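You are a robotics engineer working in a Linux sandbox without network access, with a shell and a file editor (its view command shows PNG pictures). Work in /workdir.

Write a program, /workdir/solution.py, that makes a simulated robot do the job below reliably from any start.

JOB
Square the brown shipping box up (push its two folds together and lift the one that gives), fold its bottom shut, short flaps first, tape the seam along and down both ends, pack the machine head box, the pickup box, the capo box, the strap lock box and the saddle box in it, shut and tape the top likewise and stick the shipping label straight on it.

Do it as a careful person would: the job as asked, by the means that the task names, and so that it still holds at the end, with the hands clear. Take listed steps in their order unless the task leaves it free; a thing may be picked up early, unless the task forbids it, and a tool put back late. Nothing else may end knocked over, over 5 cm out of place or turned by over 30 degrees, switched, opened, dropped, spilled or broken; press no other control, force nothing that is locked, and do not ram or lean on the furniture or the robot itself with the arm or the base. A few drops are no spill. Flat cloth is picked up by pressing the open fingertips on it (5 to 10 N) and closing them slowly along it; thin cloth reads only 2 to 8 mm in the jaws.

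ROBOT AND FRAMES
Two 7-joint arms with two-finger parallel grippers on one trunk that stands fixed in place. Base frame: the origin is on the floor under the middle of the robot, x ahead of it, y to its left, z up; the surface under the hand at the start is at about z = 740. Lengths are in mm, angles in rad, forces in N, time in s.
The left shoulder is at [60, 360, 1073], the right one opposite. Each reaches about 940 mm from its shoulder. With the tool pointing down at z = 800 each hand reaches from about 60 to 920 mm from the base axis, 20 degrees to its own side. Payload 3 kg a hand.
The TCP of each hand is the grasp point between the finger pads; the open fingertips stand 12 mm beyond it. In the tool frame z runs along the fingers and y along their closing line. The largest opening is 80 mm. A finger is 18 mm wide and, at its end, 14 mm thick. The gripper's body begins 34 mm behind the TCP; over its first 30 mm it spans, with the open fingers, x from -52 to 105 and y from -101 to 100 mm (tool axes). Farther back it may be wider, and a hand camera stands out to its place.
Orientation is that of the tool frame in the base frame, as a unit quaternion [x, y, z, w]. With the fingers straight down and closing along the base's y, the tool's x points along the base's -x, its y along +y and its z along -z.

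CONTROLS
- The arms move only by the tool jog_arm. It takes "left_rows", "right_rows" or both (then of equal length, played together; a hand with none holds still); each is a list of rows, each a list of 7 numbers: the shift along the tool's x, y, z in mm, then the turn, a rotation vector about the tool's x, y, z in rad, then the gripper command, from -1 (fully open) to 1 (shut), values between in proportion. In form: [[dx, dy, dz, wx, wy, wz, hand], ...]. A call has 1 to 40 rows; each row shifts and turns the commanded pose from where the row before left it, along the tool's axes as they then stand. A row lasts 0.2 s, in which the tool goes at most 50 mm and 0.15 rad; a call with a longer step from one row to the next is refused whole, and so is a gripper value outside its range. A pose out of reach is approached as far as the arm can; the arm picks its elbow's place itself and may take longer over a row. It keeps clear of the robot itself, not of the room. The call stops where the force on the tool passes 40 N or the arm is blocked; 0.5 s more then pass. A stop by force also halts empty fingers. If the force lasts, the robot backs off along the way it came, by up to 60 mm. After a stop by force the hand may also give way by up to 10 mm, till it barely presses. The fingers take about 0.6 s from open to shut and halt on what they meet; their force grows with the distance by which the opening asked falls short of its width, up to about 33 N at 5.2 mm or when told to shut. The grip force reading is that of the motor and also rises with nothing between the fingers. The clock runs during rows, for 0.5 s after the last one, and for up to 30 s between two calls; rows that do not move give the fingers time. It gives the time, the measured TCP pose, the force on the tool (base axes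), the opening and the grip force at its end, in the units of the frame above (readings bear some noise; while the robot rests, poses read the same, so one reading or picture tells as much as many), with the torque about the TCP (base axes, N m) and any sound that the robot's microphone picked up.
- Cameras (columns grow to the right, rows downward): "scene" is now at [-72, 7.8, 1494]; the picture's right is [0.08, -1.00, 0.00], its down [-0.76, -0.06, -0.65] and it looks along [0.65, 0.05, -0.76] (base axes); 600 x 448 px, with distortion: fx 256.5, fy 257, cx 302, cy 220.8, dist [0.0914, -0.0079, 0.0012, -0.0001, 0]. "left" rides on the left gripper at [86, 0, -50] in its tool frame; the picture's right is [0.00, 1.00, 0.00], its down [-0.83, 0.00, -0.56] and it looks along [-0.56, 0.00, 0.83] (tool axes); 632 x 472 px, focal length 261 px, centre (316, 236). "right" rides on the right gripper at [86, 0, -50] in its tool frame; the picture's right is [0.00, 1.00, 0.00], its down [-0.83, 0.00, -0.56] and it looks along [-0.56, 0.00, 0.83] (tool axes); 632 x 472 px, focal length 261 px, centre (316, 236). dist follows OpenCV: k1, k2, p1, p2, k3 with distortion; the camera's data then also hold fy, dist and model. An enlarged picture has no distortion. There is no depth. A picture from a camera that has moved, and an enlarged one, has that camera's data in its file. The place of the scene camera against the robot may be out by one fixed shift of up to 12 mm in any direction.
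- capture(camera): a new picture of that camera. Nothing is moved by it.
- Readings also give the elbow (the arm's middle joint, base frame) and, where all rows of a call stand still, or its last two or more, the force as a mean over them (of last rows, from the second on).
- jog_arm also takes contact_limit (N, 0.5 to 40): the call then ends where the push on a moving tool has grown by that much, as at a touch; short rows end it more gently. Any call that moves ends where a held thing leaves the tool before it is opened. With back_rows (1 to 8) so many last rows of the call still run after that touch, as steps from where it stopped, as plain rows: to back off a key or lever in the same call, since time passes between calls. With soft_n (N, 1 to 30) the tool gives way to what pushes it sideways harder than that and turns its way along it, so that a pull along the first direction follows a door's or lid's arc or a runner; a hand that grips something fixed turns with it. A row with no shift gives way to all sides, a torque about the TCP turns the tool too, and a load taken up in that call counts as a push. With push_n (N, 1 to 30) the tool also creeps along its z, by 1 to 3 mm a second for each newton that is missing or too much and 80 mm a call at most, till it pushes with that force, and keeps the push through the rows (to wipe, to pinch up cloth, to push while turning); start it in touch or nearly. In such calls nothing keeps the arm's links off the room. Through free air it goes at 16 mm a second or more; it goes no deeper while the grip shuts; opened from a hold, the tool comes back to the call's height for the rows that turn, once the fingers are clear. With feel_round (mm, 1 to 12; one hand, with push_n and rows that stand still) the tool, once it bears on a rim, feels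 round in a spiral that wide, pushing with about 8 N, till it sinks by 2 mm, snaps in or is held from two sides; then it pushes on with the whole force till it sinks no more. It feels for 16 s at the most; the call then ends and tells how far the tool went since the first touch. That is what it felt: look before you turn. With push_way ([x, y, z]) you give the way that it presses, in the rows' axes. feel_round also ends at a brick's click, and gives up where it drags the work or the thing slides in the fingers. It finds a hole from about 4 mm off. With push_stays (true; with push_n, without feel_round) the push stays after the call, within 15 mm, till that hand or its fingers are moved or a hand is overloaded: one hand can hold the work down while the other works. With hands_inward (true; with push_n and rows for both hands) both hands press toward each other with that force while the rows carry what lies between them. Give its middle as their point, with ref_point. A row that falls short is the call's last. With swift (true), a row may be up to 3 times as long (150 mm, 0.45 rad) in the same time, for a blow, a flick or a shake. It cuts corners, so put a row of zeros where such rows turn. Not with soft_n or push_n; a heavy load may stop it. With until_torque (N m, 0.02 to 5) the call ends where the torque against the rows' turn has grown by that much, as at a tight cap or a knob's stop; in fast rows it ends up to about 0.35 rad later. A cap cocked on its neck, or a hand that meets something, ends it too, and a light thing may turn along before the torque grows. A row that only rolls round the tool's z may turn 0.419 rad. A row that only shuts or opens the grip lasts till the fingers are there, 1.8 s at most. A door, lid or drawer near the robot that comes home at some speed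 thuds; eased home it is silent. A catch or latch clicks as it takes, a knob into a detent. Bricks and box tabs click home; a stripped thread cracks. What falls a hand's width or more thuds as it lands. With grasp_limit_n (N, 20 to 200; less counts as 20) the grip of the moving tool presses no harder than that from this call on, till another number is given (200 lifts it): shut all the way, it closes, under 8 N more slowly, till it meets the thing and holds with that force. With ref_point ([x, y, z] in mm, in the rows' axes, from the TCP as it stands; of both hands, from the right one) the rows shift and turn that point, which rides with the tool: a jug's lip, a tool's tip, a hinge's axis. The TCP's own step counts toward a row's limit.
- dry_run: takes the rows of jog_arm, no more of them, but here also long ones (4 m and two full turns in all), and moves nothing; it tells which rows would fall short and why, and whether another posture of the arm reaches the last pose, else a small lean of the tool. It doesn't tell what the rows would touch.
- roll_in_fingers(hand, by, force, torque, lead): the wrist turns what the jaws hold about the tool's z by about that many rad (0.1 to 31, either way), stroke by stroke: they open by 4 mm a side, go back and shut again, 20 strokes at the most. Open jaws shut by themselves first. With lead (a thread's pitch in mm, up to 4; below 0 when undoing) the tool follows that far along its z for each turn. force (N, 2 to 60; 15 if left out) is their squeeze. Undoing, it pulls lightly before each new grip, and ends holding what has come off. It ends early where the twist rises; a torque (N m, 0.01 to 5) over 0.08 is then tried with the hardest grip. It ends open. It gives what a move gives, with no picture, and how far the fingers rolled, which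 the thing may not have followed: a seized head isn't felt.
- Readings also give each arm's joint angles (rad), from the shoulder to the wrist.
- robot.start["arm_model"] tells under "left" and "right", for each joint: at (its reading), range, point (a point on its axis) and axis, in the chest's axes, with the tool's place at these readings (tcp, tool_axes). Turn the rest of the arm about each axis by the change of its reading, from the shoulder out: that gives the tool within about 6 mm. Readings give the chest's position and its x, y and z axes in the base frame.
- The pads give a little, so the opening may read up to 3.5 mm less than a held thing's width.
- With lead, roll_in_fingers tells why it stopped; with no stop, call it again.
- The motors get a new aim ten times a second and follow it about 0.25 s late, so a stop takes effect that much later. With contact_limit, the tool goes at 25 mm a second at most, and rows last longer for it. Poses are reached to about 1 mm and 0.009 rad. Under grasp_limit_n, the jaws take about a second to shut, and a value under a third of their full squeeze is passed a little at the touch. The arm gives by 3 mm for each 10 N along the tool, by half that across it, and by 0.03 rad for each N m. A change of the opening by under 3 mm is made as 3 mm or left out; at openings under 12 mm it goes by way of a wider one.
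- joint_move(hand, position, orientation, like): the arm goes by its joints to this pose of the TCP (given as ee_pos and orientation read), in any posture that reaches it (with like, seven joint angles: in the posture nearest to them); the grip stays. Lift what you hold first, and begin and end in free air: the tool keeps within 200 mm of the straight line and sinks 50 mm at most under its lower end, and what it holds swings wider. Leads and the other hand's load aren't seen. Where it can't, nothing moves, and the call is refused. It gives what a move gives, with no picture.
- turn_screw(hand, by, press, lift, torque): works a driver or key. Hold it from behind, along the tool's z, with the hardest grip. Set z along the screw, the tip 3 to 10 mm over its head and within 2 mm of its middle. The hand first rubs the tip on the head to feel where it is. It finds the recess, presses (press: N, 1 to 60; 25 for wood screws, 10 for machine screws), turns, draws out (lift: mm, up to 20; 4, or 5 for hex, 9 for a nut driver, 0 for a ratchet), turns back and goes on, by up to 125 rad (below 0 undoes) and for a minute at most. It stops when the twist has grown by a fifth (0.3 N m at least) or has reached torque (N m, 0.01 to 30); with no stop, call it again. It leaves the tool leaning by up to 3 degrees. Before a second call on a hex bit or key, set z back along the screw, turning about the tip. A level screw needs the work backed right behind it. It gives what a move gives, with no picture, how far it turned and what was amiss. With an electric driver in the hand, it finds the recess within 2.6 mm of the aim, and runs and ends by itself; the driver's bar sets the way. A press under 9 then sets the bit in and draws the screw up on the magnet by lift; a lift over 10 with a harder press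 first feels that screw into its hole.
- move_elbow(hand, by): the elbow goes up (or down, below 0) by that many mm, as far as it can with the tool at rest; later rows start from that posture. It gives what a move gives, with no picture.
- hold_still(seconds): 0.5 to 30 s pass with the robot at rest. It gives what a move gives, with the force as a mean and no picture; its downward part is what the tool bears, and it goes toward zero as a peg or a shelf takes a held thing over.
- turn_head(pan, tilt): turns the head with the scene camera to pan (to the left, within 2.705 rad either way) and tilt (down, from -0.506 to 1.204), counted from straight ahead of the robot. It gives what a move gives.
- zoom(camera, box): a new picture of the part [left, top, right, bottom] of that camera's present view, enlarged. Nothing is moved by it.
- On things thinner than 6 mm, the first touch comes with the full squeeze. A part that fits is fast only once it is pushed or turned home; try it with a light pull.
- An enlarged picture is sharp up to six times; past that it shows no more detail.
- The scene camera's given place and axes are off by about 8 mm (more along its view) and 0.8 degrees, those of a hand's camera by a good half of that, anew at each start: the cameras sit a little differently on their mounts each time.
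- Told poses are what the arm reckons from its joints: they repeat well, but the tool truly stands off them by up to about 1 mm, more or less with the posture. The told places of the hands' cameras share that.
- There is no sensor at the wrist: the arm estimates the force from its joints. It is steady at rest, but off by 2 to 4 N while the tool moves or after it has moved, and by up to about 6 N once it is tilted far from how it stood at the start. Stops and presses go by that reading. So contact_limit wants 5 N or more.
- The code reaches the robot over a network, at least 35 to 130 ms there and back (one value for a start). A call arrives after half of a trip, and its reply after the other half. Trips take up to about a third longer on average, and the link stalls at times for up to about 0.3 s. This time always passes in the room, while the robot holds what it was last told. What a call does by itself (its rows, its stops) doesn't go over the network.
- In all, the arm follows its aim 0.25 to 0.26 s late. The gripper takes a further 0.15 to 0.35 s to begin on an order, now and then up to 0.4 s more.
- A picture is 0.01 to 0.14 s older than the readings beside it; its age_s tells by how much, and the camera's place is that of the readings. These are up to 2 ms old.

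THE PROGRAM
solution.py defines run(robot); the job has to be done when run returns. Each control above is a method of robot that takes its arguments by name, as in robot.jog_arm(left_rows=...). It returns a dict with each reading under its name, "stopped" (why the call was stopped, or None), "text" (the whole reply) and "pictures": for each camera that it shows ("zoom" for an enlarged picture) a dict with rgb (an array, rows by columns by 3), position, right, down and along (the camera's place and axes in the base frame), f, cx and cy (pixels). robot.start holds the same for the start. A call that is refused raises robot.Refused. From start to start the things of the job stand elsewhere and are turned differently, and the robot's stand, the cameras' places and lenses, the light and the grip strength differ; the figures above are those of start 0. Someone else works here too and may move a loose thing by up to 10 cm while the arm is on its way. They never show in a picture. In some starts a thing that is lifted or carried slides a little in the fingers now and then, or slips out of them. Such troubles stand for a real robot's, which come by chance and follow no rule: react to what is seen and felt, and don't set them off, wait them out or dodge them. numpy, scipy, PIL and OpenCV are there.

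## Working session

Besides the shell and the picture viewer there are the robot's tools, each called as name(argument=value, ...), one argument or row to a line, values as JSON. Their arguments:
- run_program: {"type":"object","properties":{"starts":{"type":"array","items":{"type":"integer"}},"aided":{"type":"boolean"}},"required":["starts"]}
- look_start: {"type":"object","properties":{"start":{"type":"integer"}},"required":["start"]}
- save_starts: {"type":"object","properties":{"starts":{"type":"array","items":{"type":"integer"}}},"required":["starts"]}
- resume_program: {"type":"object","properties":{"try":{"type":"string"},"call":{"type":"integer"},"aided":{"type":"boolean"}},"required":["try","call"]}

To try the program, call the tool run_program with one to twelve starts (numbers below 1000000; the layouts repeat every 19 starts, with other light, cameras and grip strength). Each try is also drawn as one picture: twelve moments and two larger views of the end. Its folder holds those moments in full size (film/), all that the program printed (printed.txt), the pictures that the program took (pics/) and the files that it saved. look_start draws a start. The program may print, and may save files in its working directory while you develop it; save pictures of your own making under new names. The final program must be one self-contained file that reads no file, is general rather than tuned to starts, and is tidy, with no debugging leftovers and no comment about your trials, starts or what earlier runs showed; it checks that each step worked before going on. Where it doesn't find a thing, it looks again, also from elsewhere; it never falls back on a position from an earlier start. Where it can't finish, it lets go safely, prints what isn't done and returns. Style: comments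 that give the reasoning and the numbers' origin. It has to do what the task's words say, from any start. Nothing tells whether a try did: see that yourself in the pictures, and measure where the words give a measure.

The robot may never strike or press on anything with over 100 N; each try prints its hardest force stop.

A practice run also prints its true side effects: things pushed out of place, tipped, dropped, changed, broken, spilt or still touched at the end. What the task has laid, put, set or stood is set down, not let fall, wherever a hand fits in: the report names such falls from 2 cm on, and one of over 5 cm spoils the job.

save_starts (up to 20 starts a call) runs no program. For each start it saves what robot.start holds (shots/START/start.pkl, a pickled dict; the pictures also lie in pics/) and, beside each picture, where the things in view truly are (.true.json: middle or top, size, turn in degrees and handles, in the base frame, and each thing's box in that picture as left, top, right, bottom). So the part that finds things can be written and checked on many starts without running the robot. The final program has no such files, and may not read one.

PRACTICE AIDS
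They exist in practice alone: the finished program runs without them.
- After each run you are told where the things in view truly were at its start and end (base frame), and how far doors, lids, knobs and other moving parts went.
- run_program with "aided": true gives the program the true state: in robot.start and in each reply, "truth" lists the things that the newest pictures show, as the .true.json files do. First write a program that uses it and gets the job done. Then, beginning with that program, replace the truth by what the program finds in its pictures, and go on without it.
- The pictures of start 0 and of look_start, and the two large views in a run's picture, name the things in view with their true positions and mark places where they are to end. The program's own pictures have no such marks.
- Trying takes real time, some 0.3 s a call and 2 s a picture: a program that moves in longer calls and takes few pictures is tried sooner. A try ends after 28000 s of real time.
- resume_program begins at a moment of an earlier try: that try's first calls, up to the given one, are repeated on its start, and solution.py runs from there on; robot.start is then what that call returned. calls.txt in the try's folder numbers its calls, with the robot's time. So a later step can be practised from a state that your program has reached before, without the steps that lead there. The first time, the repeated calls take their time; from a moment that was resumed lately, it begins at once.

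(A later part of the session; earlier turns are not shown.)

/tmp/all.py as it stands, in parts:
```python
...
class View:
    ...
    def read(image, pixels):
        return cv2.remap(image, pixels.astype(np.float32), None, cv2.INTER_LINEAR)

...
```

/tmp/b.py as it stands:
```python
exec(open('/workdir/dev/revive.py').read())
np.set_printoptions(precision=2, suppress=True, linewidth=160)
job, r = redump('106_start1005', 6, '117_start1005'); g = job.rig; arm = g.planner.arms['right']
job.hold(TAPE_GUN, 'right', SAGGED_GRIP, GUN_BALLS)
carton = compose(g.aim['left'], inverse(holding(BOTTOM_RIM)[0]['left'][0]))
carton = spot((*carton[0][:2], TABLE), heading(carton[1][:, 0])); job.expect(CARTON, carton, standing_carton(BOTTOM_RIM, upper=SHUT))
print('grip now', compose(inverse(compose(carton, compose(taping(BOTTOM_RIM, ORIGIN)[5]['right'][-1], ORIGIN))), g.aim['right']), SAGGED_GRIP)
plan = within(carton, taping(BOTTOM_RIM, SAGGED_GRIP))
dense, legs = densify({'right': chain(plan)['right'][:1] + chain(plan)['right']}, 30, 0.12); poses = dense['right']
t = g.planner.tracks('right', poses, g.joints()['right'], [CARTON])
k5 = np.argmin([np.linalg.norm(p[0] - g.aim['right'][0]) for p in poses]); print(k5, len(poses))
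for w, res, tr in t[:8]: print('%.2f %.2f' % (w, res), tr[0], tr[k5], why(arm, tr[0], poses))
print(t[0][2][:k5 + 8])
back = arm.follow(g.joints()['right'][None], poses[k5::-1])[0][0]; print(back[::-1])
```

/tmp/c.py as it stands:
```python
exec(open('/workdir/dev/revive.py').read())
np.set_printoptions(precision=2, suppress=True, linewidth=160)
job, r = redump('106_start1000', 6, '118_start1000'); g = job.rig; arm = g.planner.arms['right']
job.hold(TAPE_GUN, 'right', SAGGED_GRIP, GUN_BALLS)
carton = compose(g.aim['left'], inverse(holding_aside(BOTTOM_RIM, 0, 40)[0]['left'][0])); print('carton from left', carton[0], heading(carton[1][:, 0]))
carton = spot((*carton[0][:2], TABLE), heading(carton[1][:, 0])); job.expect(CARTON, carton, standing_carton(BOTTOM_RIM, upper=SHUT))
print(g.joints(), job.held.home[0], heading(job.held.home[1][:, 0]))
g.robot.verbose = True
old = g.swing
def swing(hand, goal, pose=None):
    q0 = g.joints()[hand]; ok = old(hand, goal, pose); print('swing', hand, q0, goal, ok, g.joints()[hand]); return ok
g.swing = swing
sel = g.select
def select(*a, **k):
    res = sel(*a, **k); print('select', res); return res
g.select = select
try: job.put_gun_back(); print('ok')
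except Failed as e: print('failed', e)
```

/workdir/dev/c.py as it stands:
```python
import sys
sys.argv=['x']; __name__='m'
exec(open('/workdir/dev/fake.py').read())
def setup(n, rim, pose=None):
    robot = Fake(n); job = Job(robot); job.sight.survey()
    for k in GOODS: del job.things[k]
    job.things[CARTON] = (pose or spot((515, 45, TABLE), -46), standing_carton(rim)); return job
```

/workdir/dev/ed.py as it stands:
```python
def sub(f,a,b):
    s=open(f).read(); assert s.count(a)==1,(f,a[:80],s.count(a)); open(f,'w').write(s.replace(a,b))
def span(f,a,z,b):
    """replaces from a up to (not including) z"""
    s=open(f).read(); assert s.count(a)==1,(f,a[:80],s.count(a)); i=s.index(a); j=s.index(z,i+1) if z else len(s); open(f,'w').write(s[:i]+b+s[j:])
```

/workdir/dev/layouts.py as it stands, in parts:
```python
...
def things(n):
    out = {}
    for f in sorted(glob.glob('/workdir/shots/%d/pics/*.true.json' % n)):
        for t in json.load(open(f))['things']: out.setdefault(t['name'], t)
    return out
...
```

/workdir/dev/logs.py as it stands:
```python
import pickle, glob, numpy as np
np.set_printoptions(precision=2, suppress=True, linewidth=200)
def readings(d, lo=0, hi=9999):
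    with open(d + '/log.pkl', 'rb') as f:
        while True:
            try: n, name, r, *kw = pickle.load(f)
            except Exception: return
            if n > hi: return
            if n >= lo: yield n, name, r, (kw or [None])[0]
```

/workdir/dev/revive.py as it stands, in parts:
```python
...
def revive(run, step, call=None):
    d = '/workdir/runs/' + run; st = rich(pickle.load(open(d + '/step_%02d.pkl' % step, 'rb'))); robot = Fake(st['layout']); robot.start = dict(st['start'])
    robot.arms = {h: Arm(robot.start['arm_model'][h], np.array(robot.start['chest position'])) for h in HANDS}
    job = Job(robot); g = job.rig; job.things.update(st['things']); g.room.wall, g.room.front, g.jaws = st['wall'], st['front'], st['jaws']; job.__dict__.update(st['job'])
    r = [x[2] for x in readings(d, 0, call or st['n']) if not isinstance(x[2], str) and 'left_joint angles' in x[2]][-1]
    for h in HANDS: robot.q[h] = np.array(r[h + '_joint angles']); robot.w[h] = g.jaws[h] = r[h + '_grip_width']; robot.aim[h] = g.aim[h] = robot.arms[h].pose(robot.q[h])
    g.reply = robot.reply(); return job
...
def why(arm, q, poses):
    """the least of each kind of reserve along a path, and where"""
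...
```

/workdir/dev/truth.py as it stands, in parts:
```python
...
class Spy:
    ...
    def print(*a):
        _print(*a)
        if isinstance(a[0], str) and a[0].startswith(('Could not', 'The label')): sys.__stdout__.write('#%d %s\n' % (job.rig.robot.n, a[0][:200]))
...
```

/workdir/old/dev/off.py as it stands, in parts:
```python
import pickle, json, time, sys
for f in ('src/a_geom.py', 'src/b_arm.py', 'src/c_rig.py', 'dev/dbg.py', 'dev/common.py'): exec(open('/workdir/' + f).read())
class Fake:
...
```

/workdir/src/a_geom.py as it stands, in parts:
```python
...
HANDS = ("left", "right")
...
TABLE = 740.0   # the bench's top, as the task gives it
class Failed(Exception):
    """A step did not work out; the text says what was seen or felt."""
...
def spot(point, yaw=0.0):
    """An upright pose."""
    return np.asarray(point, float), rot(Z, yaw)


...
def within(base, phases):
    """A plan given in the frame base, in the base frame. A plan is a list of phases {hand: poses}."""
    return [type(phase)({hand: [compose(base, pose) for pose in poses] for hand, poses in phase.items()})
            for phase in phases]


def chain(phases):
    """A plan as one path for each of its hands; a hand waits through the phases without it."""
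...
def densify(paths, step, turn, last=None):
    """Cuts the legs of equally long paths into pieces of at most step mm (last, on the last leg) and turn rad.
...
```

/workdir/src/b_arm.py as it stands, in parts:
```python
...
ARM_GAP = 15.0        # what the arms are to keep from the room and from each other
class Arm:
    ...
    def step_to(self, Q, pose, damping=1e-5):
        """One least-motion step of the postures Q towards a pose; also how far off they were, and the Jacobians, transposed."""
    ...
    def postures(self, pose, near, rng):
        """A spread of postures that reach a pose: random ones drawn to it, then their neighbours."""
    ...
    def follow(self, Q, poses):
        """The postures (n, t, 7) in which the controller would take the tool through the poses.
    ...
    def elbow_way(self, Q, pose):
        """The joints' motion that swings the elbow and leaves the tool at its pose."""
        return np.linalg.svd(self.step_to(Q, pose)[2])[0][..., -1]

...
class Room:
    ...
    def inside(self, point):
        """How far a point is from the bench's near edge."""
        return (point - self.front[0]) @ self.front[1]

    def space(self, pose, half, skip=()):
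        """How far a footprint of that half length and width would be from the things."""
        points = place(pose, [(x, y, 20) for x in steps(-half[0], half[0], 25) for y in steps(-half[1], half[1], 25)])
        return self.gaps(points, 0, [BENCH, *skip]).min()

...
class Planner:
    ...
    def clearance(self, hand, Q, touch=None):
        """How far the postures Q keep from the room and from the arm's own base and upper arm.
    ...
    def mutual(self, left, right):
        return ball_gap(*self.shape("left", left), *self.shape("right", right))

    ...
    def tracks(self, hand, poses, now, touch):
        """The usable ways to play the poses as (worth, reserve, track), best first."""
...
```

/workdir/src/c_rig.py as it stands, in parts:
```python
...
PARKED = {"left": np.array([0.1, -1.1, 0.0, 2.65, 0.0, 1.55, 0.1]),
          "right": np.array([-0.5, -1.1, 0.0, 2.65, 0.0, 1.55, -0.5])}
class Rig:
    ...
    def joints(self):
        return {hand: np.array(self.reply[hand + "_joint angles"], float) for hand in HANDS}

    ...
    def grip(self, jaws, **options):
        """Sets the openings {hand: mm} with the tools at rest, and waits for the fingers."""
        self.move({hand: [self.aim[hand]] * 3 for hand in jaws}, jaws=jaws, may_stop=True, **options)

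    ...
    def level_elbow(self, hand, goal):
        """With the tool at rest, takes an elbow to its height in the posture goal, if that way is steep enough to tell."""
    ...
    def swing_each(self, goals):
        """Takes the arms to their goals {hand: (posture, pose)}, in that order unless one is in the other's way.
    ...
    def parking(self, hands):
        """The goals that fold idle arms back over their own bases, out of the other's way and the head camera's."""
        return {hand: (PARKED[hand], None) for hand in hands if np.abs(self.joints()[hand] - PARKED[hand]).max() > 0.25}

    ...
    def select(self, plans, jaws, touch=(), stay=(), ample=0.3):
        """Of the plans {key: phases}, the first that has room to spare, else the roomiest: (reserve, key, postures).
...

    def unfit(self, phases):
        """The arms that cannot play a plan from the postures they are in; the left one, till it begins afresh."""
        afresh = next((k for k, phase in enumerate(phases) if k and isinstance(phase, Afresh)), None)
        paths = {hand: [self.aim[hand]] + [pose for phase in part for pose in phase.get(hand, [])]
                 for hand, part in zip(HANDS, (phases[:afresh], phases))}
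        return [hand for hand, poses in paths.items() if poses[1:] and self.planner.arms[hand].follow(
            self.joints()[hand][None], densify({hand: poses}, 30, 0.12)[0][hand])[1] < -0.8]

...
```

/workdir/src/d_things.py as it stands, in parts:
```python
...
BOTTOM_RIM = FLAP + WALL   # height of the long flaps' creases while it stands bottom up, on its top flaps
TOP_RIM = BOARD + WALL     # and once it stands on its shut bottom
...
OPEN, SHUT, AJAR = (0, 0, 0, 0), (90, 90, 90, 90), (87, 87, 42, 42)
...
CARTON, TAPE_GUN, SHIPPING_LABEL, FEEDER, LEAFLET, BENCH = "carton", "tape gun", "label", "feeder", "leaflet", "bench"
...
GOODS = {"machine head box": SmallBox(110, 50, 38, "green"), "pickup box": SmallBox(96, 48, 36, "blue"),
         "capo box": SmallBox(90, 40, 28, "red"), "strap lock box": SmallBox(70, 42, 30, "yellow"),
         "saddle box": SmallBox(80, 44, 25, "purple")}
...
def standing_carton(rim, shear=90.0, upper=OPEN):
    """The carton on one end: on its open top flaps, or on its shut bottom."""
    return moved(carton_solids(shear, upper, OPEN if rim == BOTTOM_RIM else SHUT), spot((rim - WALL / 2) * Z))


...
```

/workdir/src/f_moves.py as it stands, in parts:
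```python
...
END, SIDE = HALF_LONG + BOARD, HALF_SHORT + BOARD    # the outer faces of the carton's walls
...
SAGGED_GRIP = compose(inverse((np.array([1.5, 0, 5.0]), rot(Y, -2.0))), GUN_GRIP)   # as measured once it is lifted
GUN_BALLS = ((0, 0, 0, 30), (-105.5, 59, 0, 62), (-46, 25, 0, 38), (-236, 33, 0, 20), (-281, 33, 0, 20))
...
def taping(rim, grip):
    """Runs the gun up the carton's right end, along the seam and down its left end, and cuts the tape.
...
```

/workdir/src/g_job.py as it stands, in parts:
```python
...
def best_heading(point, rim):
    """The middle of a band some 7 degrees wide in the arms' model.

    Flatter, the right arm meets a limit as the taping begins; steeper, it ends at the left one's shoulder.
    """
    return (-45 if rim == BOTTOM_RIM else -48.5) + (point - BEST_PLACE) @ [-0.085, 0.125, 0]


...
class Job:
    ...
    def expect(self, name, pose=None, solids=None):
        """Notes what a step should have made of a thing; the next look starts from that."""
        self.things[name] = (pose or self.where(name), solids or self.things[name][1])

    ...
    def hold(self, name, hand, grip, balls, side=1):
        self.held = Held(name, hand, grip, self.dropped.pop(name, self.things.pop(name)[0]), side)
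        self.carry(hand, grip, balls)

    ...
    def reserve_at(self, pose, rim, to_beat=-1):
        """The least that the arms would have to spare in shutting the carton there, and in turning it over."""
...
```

```bash
cd /workdir; cat >> /tmp/b.py <<'E'
E
python3 - <<'E'
s = open('/tmp/b.py').read()
s = s.replace("t = g.planner.tracks('right', poses, g.joints()['right'], [CARTON])", "t = g.planner.tracks('right', poses, g.joints()['right'], [CARTON]); print(len(t)); job.things.pop(TAPE_GUN, None)")
s = s.replace("print(t[0][2][:k5 + 8])\n", "")
s += '''
Q = arm.postures(poses[0], g.joints()['right'], g.planner.rng); tr, res = arm.follow(Q, poses)
print(len(Q), np.sort(res)[::-1][:8])
for i in np.argsort(-res)[:8]: print('%.2f' % res[i], Q[i], tr[i, k5], why(arm, Q[i], poses), g.planner.clearance('right', tr[i], [CARTON]).min())
'''
open('/tmp/b.py', 'w').write(s)
E
python3 /tmp/b.py 2>&1 | tail -32
```

```text
grip now (array([-187.04,   34.61,   -2.59]), array([[ 0.91,  0.  ,  0.4 ],
       [ 0.  , -1.  , -0.  ],
       [ 0.4 ,  0.  , -0.91]])) (array([-185.7 ,   33.  ,   -2.52]), array([[ 0.91,  0.  ,  0.41],
       [ 0.  , -1.  ,  0.  ],
       [ 0.41,  0.  , -0.91]]))
0
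14 45
[[-0.95  1.44  1.41  1.93 -1.05  0.2   0.05]
 [-0.95  1.4   1.39  1.96 -1.07  0.15  0.11]
 [-0.94  1.35  1.36  2.   -1.09  0.09  0.16]
 [-0.92  1.28  1.33  2.03 -1.11  0.03  0.22]
 [-0.94  1.27  1.36  2.03 -1.09  0.06  0.23]
 [-0.95  1.26  1.4   2.03 -1.08  0.09  0.24]
 [-0.95  1.17  1.41  2.04 -1.11  0.07  0.27]
 [-0.94  1.08  1.39  2.05 -1.13  0.03  0.31]
 [-0.93  0.99  1.37  2.06 -1.16 -0.01  0.35]
 [-0.9   0.77  1.3   2.09 -1.16 -0.14  0.42]
 [-0.73  0.5   1.06  2.06 -1.3  -0.32  0.71]
 [-0.59  0.35  0.92  2.15 -1.06 -0.4   0.54]
 [-0.47  0.24  0.84  2.22 -0.87 -0.44  0.37]
 [-0.4   0.2   0.81  2.28 -0.74 -0.46  0.3 ]
 [-0.33  0.17  0.79  2.33 -0.61 -0.48  0.22]]
59 [ 0.38  0.24 -0.16 -4.16 -4.64 -5.6  -5.72 -6.25]
0.38 [-0.97  1.56  1.48  1.91 -1.24  0.29  0.15] [-0.92  0.99  1.6   2.14 -2.16  0.35  1.15] limit q2 0.38@0 fold 4.14@22 step 2.07@10 ease 1.18@10 141.35661523429985
0.24 [ 1.09  0.64 -1.07  1.92  2.05  1.19 -1.54] [ 2.17  0.2  -1.55  2.13  2.17  0.31 -2.16] limit q6 0.30@33 fold 7.36@17 step 2.20@9 ease 0.24@14 -49.17495105624587
-0.16 [-2.01 -0.69  2.01  1.93  2.08  1.23 -1.52] [-0.97 -0.51  1.49  2.19  2.15  0.55 -1.91] limit q6 -0.16@33 fold 6.97@17 step 2.15@9 ease 1.54@10 -46.919485523176
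-4.16 [-1.85 -1.08  1.71  1.97  2.36  1.52 -1.34] [-1.09 -1.3   1.36  2.28  2.34  1.11 -1.45] limit q2 -4.16@36 fold 6.00@17 step 2.37@38 ease 1.88@38 -65.9554779930211
-4.64 [ 1.3   1.13 -1.46  1.97  2.39  1.55 -1.32] [ 2.04  1.36 -1.8   2.29  2.36  1.15 -1.41] limit q2 -4.64@36 fold 5.92@17 step 2.44@38 ease 2.27@38 -61.23874671944085
-5.60 [-2.08 -0.62  2.11  1.92  2.03  1.17 -1.55] [-1.2  -0.06  1.86  2.1   2.22  0.21 -2.32] limit q5 -5.60@44 fold 7.37@19 step 1.08@16 ease -0.26@16 -53.76324880421226
-5.72 [-1.83 -1.23  1.63  1.98  2.47  1.61 -1.26] [-1.13 -1.49  1.32  2.3   2.41  1.23 -1.34] limit q2 -5.72@36 fold 5.76@17 step 2.56@37 ease 2.95@37 -46.76820506758927
-6.25 [ 1.31  1.28 -1.53  1.99  2.51  1.64 -1.23] [ 2.    1.55 -1.83  2.31  2.44  1.27 -1.3 ] limit q2 -6.25@36 fold 5.68@17 step 2.61@37 ease 2.93@36 -38.21301368176317
```

```bash
cd /workdir; cat > /tmp/map.py <<'E'
exec(open('/workdir/dev/revive.py').read())
np.set_printoptions(precision=2, suppress=True, linewidth=200)
job = revive('106_start1002', 6); g = job.rig; arm = g.planner.arms['right']
job.hold(TAPE_GUN, 'right', SAGGED_GRIP, GUN_BALLS); arm.opening = 22
for n in GOODS: job.things.pop(n)
rim = BOTTOM_RIM
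def window(x, y, h):
    carton = spot((x, y, TABLE), h); job.expect(CARTON, carton, standing_carton(rim, upper=SHUT))
    plan = within(carton, taping(rim, SAGGED_GRIP))
    poses = densify({'right': chain(plan)['right'][:1] + chain(plan)['right']}, 30, 0.12)[0]['right']
    Q = np.array([[-0.97, 1.56, 1.48, 1.91, -1.24, 0.29, 0.15]])
    for _ in range(20): Q = arm.step_to(Q, poses[0])[0]
    line = []
    for way in (1, -1):
        P = Q.copy(); last = None
        for k in range(40):
            e = arm.elbow_way(P, poses[0]); e *= np.sign(e[0] @ last if last is not None else way * e[0, 1]); last = e[0]
            P = P + 0.04 * e
            for _ in range(2): P = arm.step_to(P, poses[0])[0]
            if P[0, 1] > 1.7: break
            line.append(P[0])
    line = np.array(line); line = line[np.argsort(line[:, 1])]
    tr, res = arm.follow(line, poses)
    ok = (res > -0.3) & (tr[:, :, 5].min(axis=1) > 0.02)
    if not ok.any(): return '      --       '
    i = np.flatnonzero(ok); m = i[len(i) // 2]
    gap = g.planner.mutual(PARKED['left'][None], tr[m]).min()
    return '%.2f-%.2f g%4.0f' % (line[i[0], 1], line[i[-1], 1], gap)
for x in (498, 522, 546):
    print('x', x, ' '.join('%15d' % h for h in range(-38, -54, -2)))
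    for y in (-21, 3, 27, 51, 75):
        print('%5d' % y, ' '.join(window(x, y, h) for h in range(-38, -54, -2)), ' best %.1f' % best_heading(np.array([x - 7, y, TABLE]), rim))
E
time python3 /tmp/map.py
```

```text
x 498             -38             -40             -42             -44             -46             -48             -50             -52
  -21       --              --        1.58-1.58 g  30 1.54-1.63 g  56 1.61-1.64 g  46 1.57-1.64 g  34 1.49-1.64 g  22 1.42-1.63 g  10  best -49.0
    3       --        1.64-1.64 g  53 1.61-1.63 g  46 1.57-1.64 g  35 1.52-1.64 g  25 1.47-1.64 g  12 1.40-1.63 g  -0 1.34-1.64 g -12  best -46.0
   27 1.61-1.61 g  42 1.57-1.64 g  35 1.53-1.64 g  24 1.49-1.62 g  14 1.48-1.64 g   2 1.41-1.63 g -11 1.35-1.64 g -23 1.28-1.60 g -33  best -43.0
   51 1.56-1.64 g  25 1.54-1.63 g  13 1.50-1.63 g   3 1.49-1.63 g  -8 1.42-1.64 g -21 1.34-1.62 g -33 1.29-1.61 g -44 1.26-1.61 g -53  best -40.0
   75 1.54-1.64 g   3 1.51-1.64 g  -8 1.46-1.64 g -17 1.44-1.63 g -31 1.39-1.64 g -43 1.32-1.63 g -55 1.28-1.62 g -64 1.25-1.60 g -70  best -37.0
x 522             -38             -40             -42             -44             -46             -48             -50             -52
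  -21       --              --              --        1.63-1.63 g  56 1.60-1.64 g  52 1.56-1.62 g  40 1.51-1.62 g  28 1.45-1.64 g  18  best -51.0
    3 1.63-1.63 g  56 1.62-1.62 g  50 1.57-1.64 g  45 1.54-1.64 g  40 1.52-1.63 g  30 1.47-1.63 g  18 1.45-1.62 g   7 1.38-1.63 g  -2  best -48.0
   27 1.61-1.63 g  41 1.58-1.64 g  36 1.55-1.63 g  28 1.53-1.63 g  20 1.48-1.63 g   8 1.46-1.63 g  -3 1.39-1.64 g -13 1.33-1.64 g -21  best -45.0
   51 1.59-1.61 g  25 1.56-1.64 g  16 1.54-1.64 g   9 1.49-1.64 g  -1 1.48-1.64 g -13 1.41-1.63 g -23 1.35-1.63 g -32 1.30-1.61 g -38  best -42.0
   75 1.57-1.63 g   3 1.53-1.63 g  -6 1.51-1.63 g -11 1.50-1.63 g -23 1.43-1.62 g -34 1.37-1.62 g -43 1.30-1.64 g -49 1.28-1.61 g -53  best -39.0
x 546             -38             -40             -42             -44             -46             -48             -50             -52
  -21 1.64-1.64 g  74 1.64-1.64 g  69 1.62-1.64 g  65 1.59-1.61 g  60 1.56-1.64 g  54 1.55-1.63 g  48 1.50-1.63 g  38 1.49-1.63 g  29  best -53.0
    3       --        1.62-1.64 g  53 1.60-1.62 g  47 1.57-1.63 g  41 1.55-1.63 g  37 1.51-1.64 g  28 1.50-1.64 g  18 1.44-1.63 g  11  best -50.0
   27 1.63-1.63 g  42 1.61-1.63 g  34 1.58-1.64 g  28 1.54-1.64 g  25 1.52-1.62 g  17 1.47-1.62 g   8 1.45-1.64 g   0 1.40-1.62 g  -6  best -47.0
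   51 1.61-1.63 g  21 1.59-1.61 g  15 1.55-1.63 g  12 1.53-1.63 g   8 1.48-1.63 g  -2 1.47-1.63 g -10 1.42-1.64 g -16 1.33-1.64 g -21  best -44.0
   75 1.60-1.62 g   4 1.57-1.64 g   2 1.53-1.63 g  -1 1.50-1.63 g -11 1.49-1.64 g -20 1.42-1.63 g -26 1.36-1.63 g -31 1.28-1.61 g -32  best -41.0
real	0m17.036s
user	0m16.785s
sys	0m0.224s
```

```bash
cd /workdir; cat > /tmp/d.py <<'E'
exec(open('/workdir/dev/logs.py').read())
import re, glob
for d in sorted(glob.glob('/workdir/runs/10[36]_start*') + glob.glob('/workdir/runs/100_start*')):
    tr = open(d + '/trace.txt').read()
    st = {int(m[0]): int(m[1]) for m in re.findall(r'== step (\d+)\D.*?call (\d+)', tr)}
    if not st: print(d, [l for l in tr.splitlines() if '== step' in l][:2]); break
    for s in (6, 15):
        if s not in st: continue
        last = None; out = []
        for n, name, r, kw in readings(d, st[s], st.get(s + 1, 9999)):
            if isinstance(r, str) or 'right_joint angles' not in r: continue
            q = r['right_joint angles']
            if name == 'move_elbow' and kw['hand'] == 'right': out.append('%d: q2 %.2f->%.2f by %.0f got %.0f' % (n, last['right_joint angles'][1], q[1], kw['by'], r['right_elbow'][2] - last['right_elbow'][2]))
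            last = r
        print(d[-13:], s, '; '.join(out))
E
python3 /tmp/d.py
```

```text
s/100_start82 6 
s/100_start82 15 
s/100_start84 6 
s/100_start84 15 
s/100_start85 6 
s/100_start85 15 
s/100_start86 6 
s/100_start86 15 
s/100_start90 6 
s/100_start90 15 
s/100_start91 6 
s/100_start91 15 
s/103_start92 6 
s/103_start92 15 
s/103_start93 6 
s/103_start93 15 
s/103_start94 6 
s/103_start94 15 
s/103_start95 6 
s/103_start96 6 
s/103_start97 6 
s/103_start97 15 
s/103_start98 6 
s/103_start98 15 
s/103_start99 6 
s/103_start99 15 
106_start1000 6 307: q2 1.46->1.49 by -12 got -8
106_start1000 15 713: q2 1.20->1.20 by -3 got -0
106_start1002 6 173: q2 0.72->0.78 by -10 got -13; 183: q2 1.50->1.54 by -14 got -12; 224: q2 0.72->0.79 by -10 got -14; 256: q2 0.72->0.78 by -10 got -12; 278: q2 -0.74->-0.74 by -8 got -1; 302: q2 -0.74->-0.81 by -9 got -14; 315: q2 1.49->1.52 by -15 got -11; 357: q2 0.72->0.79 by -10 got -14
106_start1002 15 661: q2 0.72->0.79 by -10 got -13; 675: q2 1.19->1.20 by -6 got -3; 714: q2 0.71->0.78 by -12 got -14
106_start1003 6 178: q2 1.48->1.51 by -14 got -11; 219: q2 0.75->0.82 by -10 got -14
106_start1003 15 500: q2 0.76->0.76 by -8 got 0; 513: q2 1.15->1.16 by -7 got -3; 553: q2 0.75->0.81 by -11 got -13
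106_start1005 6 250: q2 1.54->1.58 by -14 got -10
106_start1005 15 622: q2 1.20->1.21 by -4 got -3
106_start1006 6 221: q2 0.97->0.98 by -6 got -3; 261: q2 0.86->0.91 by -11 got -9
106_start1006 15 613: q2 0.86->0.91 by -10 got -10
```

```bash
cd /workdir; cat > /tmp/e.py <<'E'
exec(open('/workdir/dev/revive.py').read())
np.set_printoptions(precision=2, suppress=True, linewidth=200)
for run in ('106_start1002', '106_start1005', '106_start1000'):
    job = revive(run, 2); g = job.rig
    for n in GOODS: job.things.pop(n)
    log = []; old = job.reserve
    def reserve(*a):
        v = old(*a); log.append(v); return v
    job.reserve = reserve
    for x, y in ((515, 27), (515, 3), (515, -21), (539, 3), (491, 3), (515, 51)):
        out = []
        for rim in (BOTTOM_RIM, TOP_RIM):
            p = np.array([x, y, TABLE]); pose = spot(p, best_heading(p, rim)); log.clear(); job.reserve_at(pose, rim, -99); out.append(np.array(log))
        print(run[-4:], x, y, 'space %.0f inside %.0f' % (g.room.space(pose, (END, SIDE), [CARTON]), g.room.inside(p)), *out, flush=True)
E
time python3 /tmp/e.py
```

```text
1002 515 27 space 48 inside 161 [1.24 0.66 0.49 0.57] [1.27 0.49 0.56]
1002 515 3 space 34 inside 161 [1.27 0.19 0.49 0.58] [1.27 0.36 0.62]
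1002 515 -21 space 18 inside 161 [-0.4   0.13  0.49  0.36] [-9.    0.49  0.62]
1002 539 3 space 22 inside 185 [1.27 0.31 0.49 0.56] [1.27 0.49 0.62]
1002 491 3 space 47 inside 137 [0.43 0.66 0.49 0.27] [-0.46  0.49  0.62]
1002 515 51 space 66 inside 161 [1.27 0.6  0.49 0.31] [1.27 0.49 0.57]
1005 515 27 space 74 inside 261 [ 0.21 -0.01  0.49  0.37] [0.21 0.49 0.62]
1005 515 3 space 49 inside 261 [ 0.21 -0.02  0.49  0.61] [0.21 0.49 0.62]
1005 515 -21 space 26 inside 261 [ 0.21 -0.32  0.49  0.58] [0.21 0.49 0.62]
1005 539 3 space 61 inside 285 [ 0.21 -9.    0.49  0.24] [0.21 0.49 0.62]
1005 491 3 space 40 inside 237 [ 0.21 -0.01  0.49  0.52] [0.21 0.49 0.62]
1005 515 51 space 91 inside 261 [0.21 0.17 0.49 0.31] [0.21 0.49 0.59]
1000 515 27 space 97 inside 261 [ 0.17 -0.01  0.49  0.5 ] [0.17 0.49 0.62]
1000 515 3 space 71 inside 261 [ 0.26 -0.01  0.49  0.62] [0.26 0.49 0.62]
1000 515 -21 space 46 inside 261 [ 0.26 -0.41  0.49  0.58] [0.26 0.49 0.62]
1000 539 3 space 81 inside 285 [ 0.26 -9.    0.49  0.56] [0.26 0.49 0.62]
1000 491 3 space 64 inside 237 [ 0.26 -0.01  0.49  0.21] [0.26 0.49 0.62]
1000 515 51 space 348 inside 261 [0.26 0.21 0.49 0.6 ] [0.26 0.49 0.52]
real	3m52.820s
user	3m52.391s
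sys	0m0.314s
```

```bash
cd /workdir; cp -r src old/src_118; grep -n "^import\|^from" src/a_geom.py; PYTHONPATH=dev python3 - <<'E'
from ed import *
span('src/c_rig.py', '    def unfit(self, phases):', None, '''    def paths(self, phases):
        """Each hand's poses in a plan, from where it is; the left one's till it begins afresh."""
        afresh = next((k for k, phase in enumerate(phases) if k and isinstance(phase, Afresh)), None)
        paths = {hand: [pose for phase in part for pose in phase.get(hand, [])]
                 for hand, part in zip(HANDS, (phases[:afresh], phases))}
        return {hand: densify({hand: [self.aim[hand]] * 2 + poses}, 30, 0.12)[0][hand]
                for hand, poses in paths.items() if poses}

    def unfit(self, phases):
        """The arms that cannot play a plan from the postures they are in."""
        return [hand for hand, poses in self.paths(phases).items()
                if self.planner.arms[hand].follow(self.joints()[hand][None], poses)[1] < -0.8]

    def set_elbow(self, hand, phases):
        """Raises or lowers an elbow, with the tool at rest, if the arm then has more to spare in a plan.

        The postures that serve may lie in a narrow window, so each counts as the worst within 0.1 rad of it.
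        """
        arm, poses, swings = self.planner.arms[hand], self.paths(phases)[hand], np.linspace(-0.5, 0.5, 21)
        for _ in range(2):   # the elbow tends to stop some 4 mm short
            now = self.joints()[hand][None]
            tracks, reserve = arm.follow(now + np.outer(swings, arm.elbow_way(now, poses[0])), poses)
            room = self.planner.clearance(hand, tracks.reshape(-1, 7), self.room.things).reshape(len(tracks), -1)
            worth = np.minimum(ndimage.minimum_filter1d(reserve, 5, mode="constant", cval=-9), room.min(axis=1) / ARM_GAP)
            best = np.argmax(worth - 0.2 * np.abs(swings))
            if worth[len(swings) // 2] > min(0.5, worth[best] - 0.2) or not self.level_elbow(hand, tracks[best, 0]):
                break

    def ready(self, plans, jaws, touch=(), stay=()):
        """Brings the hands to the start of the best plan, in postures that serve for all of it; returns its key."""
        amiss = []
        for attempt in range(7):
            if not amiss:
                for arm in self.planner.arms.values():
                    arm.shunned = np.zeros((0, 7))
            _, key, postures = self.select(plans, jaws, touch, stay)
            if attempt == 6 or postures is None and not amiss:
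                raise Failed("no posture of the arms serves for the move")
            if postures is None:   # then the shunned ones get another chance, from where the arms now are
                amiss = []
                continue
            first, now = plans[key][0], self.joints()
            hands = [hand for hand in HANDS if hand in first and hand not in stay]
            if (self.planner.mutual(postures["left"][None], now["right"][None])
                    < self.planner.mutual(now["left"][None], postures["right"][None])):
                hands.reverse()   # the arm whose goal is not in the other's way goes first
            goals = {**self.parking(hand for hand in HANDS if hand not in (*stay, *chain(plans[key]))),
                     **{hand: (postures[hand], first[hand][0]) for hand in hands}}
            amiss = self.swing_each(goals)
            if not amiss:
                for hand in set(self.unfit(plans[key])) - set(stay):
                    self.set_elbow(hand, plans[key])
                amiss = [hand for hand in self.unfit(plans[key]) if hand not in stay]
            if not amiss:
                break
            for hand in amiss:
                self.planner.arms[hand].shunned = np.vstack([self.planner.arms[hand].shunned, postures[hand]])
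        change = {hand: width for hand, width in jaws.items()
                  if hand in hands and abs(width - self.jaws[hand]) > 1}
        if change:
            self.grip(change)
        return key
''')
E
sed -n 1,40p src/a_geom.py; grep -n "ndimage" src/*.py | head -3; grep -n "def densify" -A32 src/a_geom.py
```

```text
6:import math
7:import re
8:from collections import namedtuple
9:from contextlib import contextmanager, suppress
11:import cv2
12:import numpy as np
13:from scipy.spatial.transform import Rotation
"""Erect a shipping carton, tape it, pack five small boxes in it, close it and label it.

Lengths are in mm and angles in degrees, except joint angles and the robot's rows (rad).
A pose is a pair (position, rotation matrix) in the base frame.
"""
import math
import re
from collections import namedtuple
from contextlib import contextmanager, suppress

import cv2
import numpy as np
from scipy.spatial.transform import Rotation

X, Y, Z = np.eye(3)
HANDS = ("left", "right")
ORIGIN = (np.zeros(3), np.eye(3))
TABLE = 740.0   # the bench's top, as the task gives it


class Failed(Exception):
    """A step did not work out; the text says what was seen or felt."""


# ---------------------------------------------------------------- geometry

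def unit(v):
    v = np.asarray(v, float)
    return v / np.linalg.norm(v)


def sin(deg):
    return math.sin(math.radians(deg))


def cos(deg):
    return math.cos(math.radians(deg))


def wrap(deg, period=360.0):
src/c_rig.py:216:            worth = np.minimum(ndimage.minimum_filter1d(reserve, 5, mode="constant", cval=-9), room.min(axis=1) / ARM_GAP)
131:def densify(paths, step, turn, last=None):
132-    """Cuts the legs of equally long paths into pieces of at most step mm (last, on the last leg) and turn rad.
133-
134-    Returns the poses after each piece, and for each the index of the waypoint it leads to.
135-    """
136-    out, legs = {hand: [] for hand in paths}, []
137-    count = len(next(iter(paths.values())))
138-    for k in range(1, count):
139-        n = max(max(np.linalg.norm(p[k][0] - p[k - 1][0]) / (last if last and k == count - 1 else step),
140-                    np.linalg.norm(turn_between(p[k - 1][1], p[k][1])) / turn) for p in paths.values())
141-        n = max(1, math.ceil(n - 1e-6))
142-        legs += [k] * n
143-        for hand, p in paths.items():
144-            out[hand] += [between(p[k - 1], p[k], (i + 1) / n) for i in range(n)]
145-    return out, legs
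146-
147-
148-def steps(a, b, size):
149-    """Values from a to b, both included, at most size apart."""
150-    return np.linspace(a, b, max(1, math.ceil(abs(b - a) / size)) + 1)
151-
152-
153-def grid(middle, reach, size=20):
154-    """Points at one height round a middle, at most size apart."""
155-    return np.array([middle + [x, y, 0] for x in steps(-reach, reach, size) for y in steps(-reach, reach, size)])
156-
```

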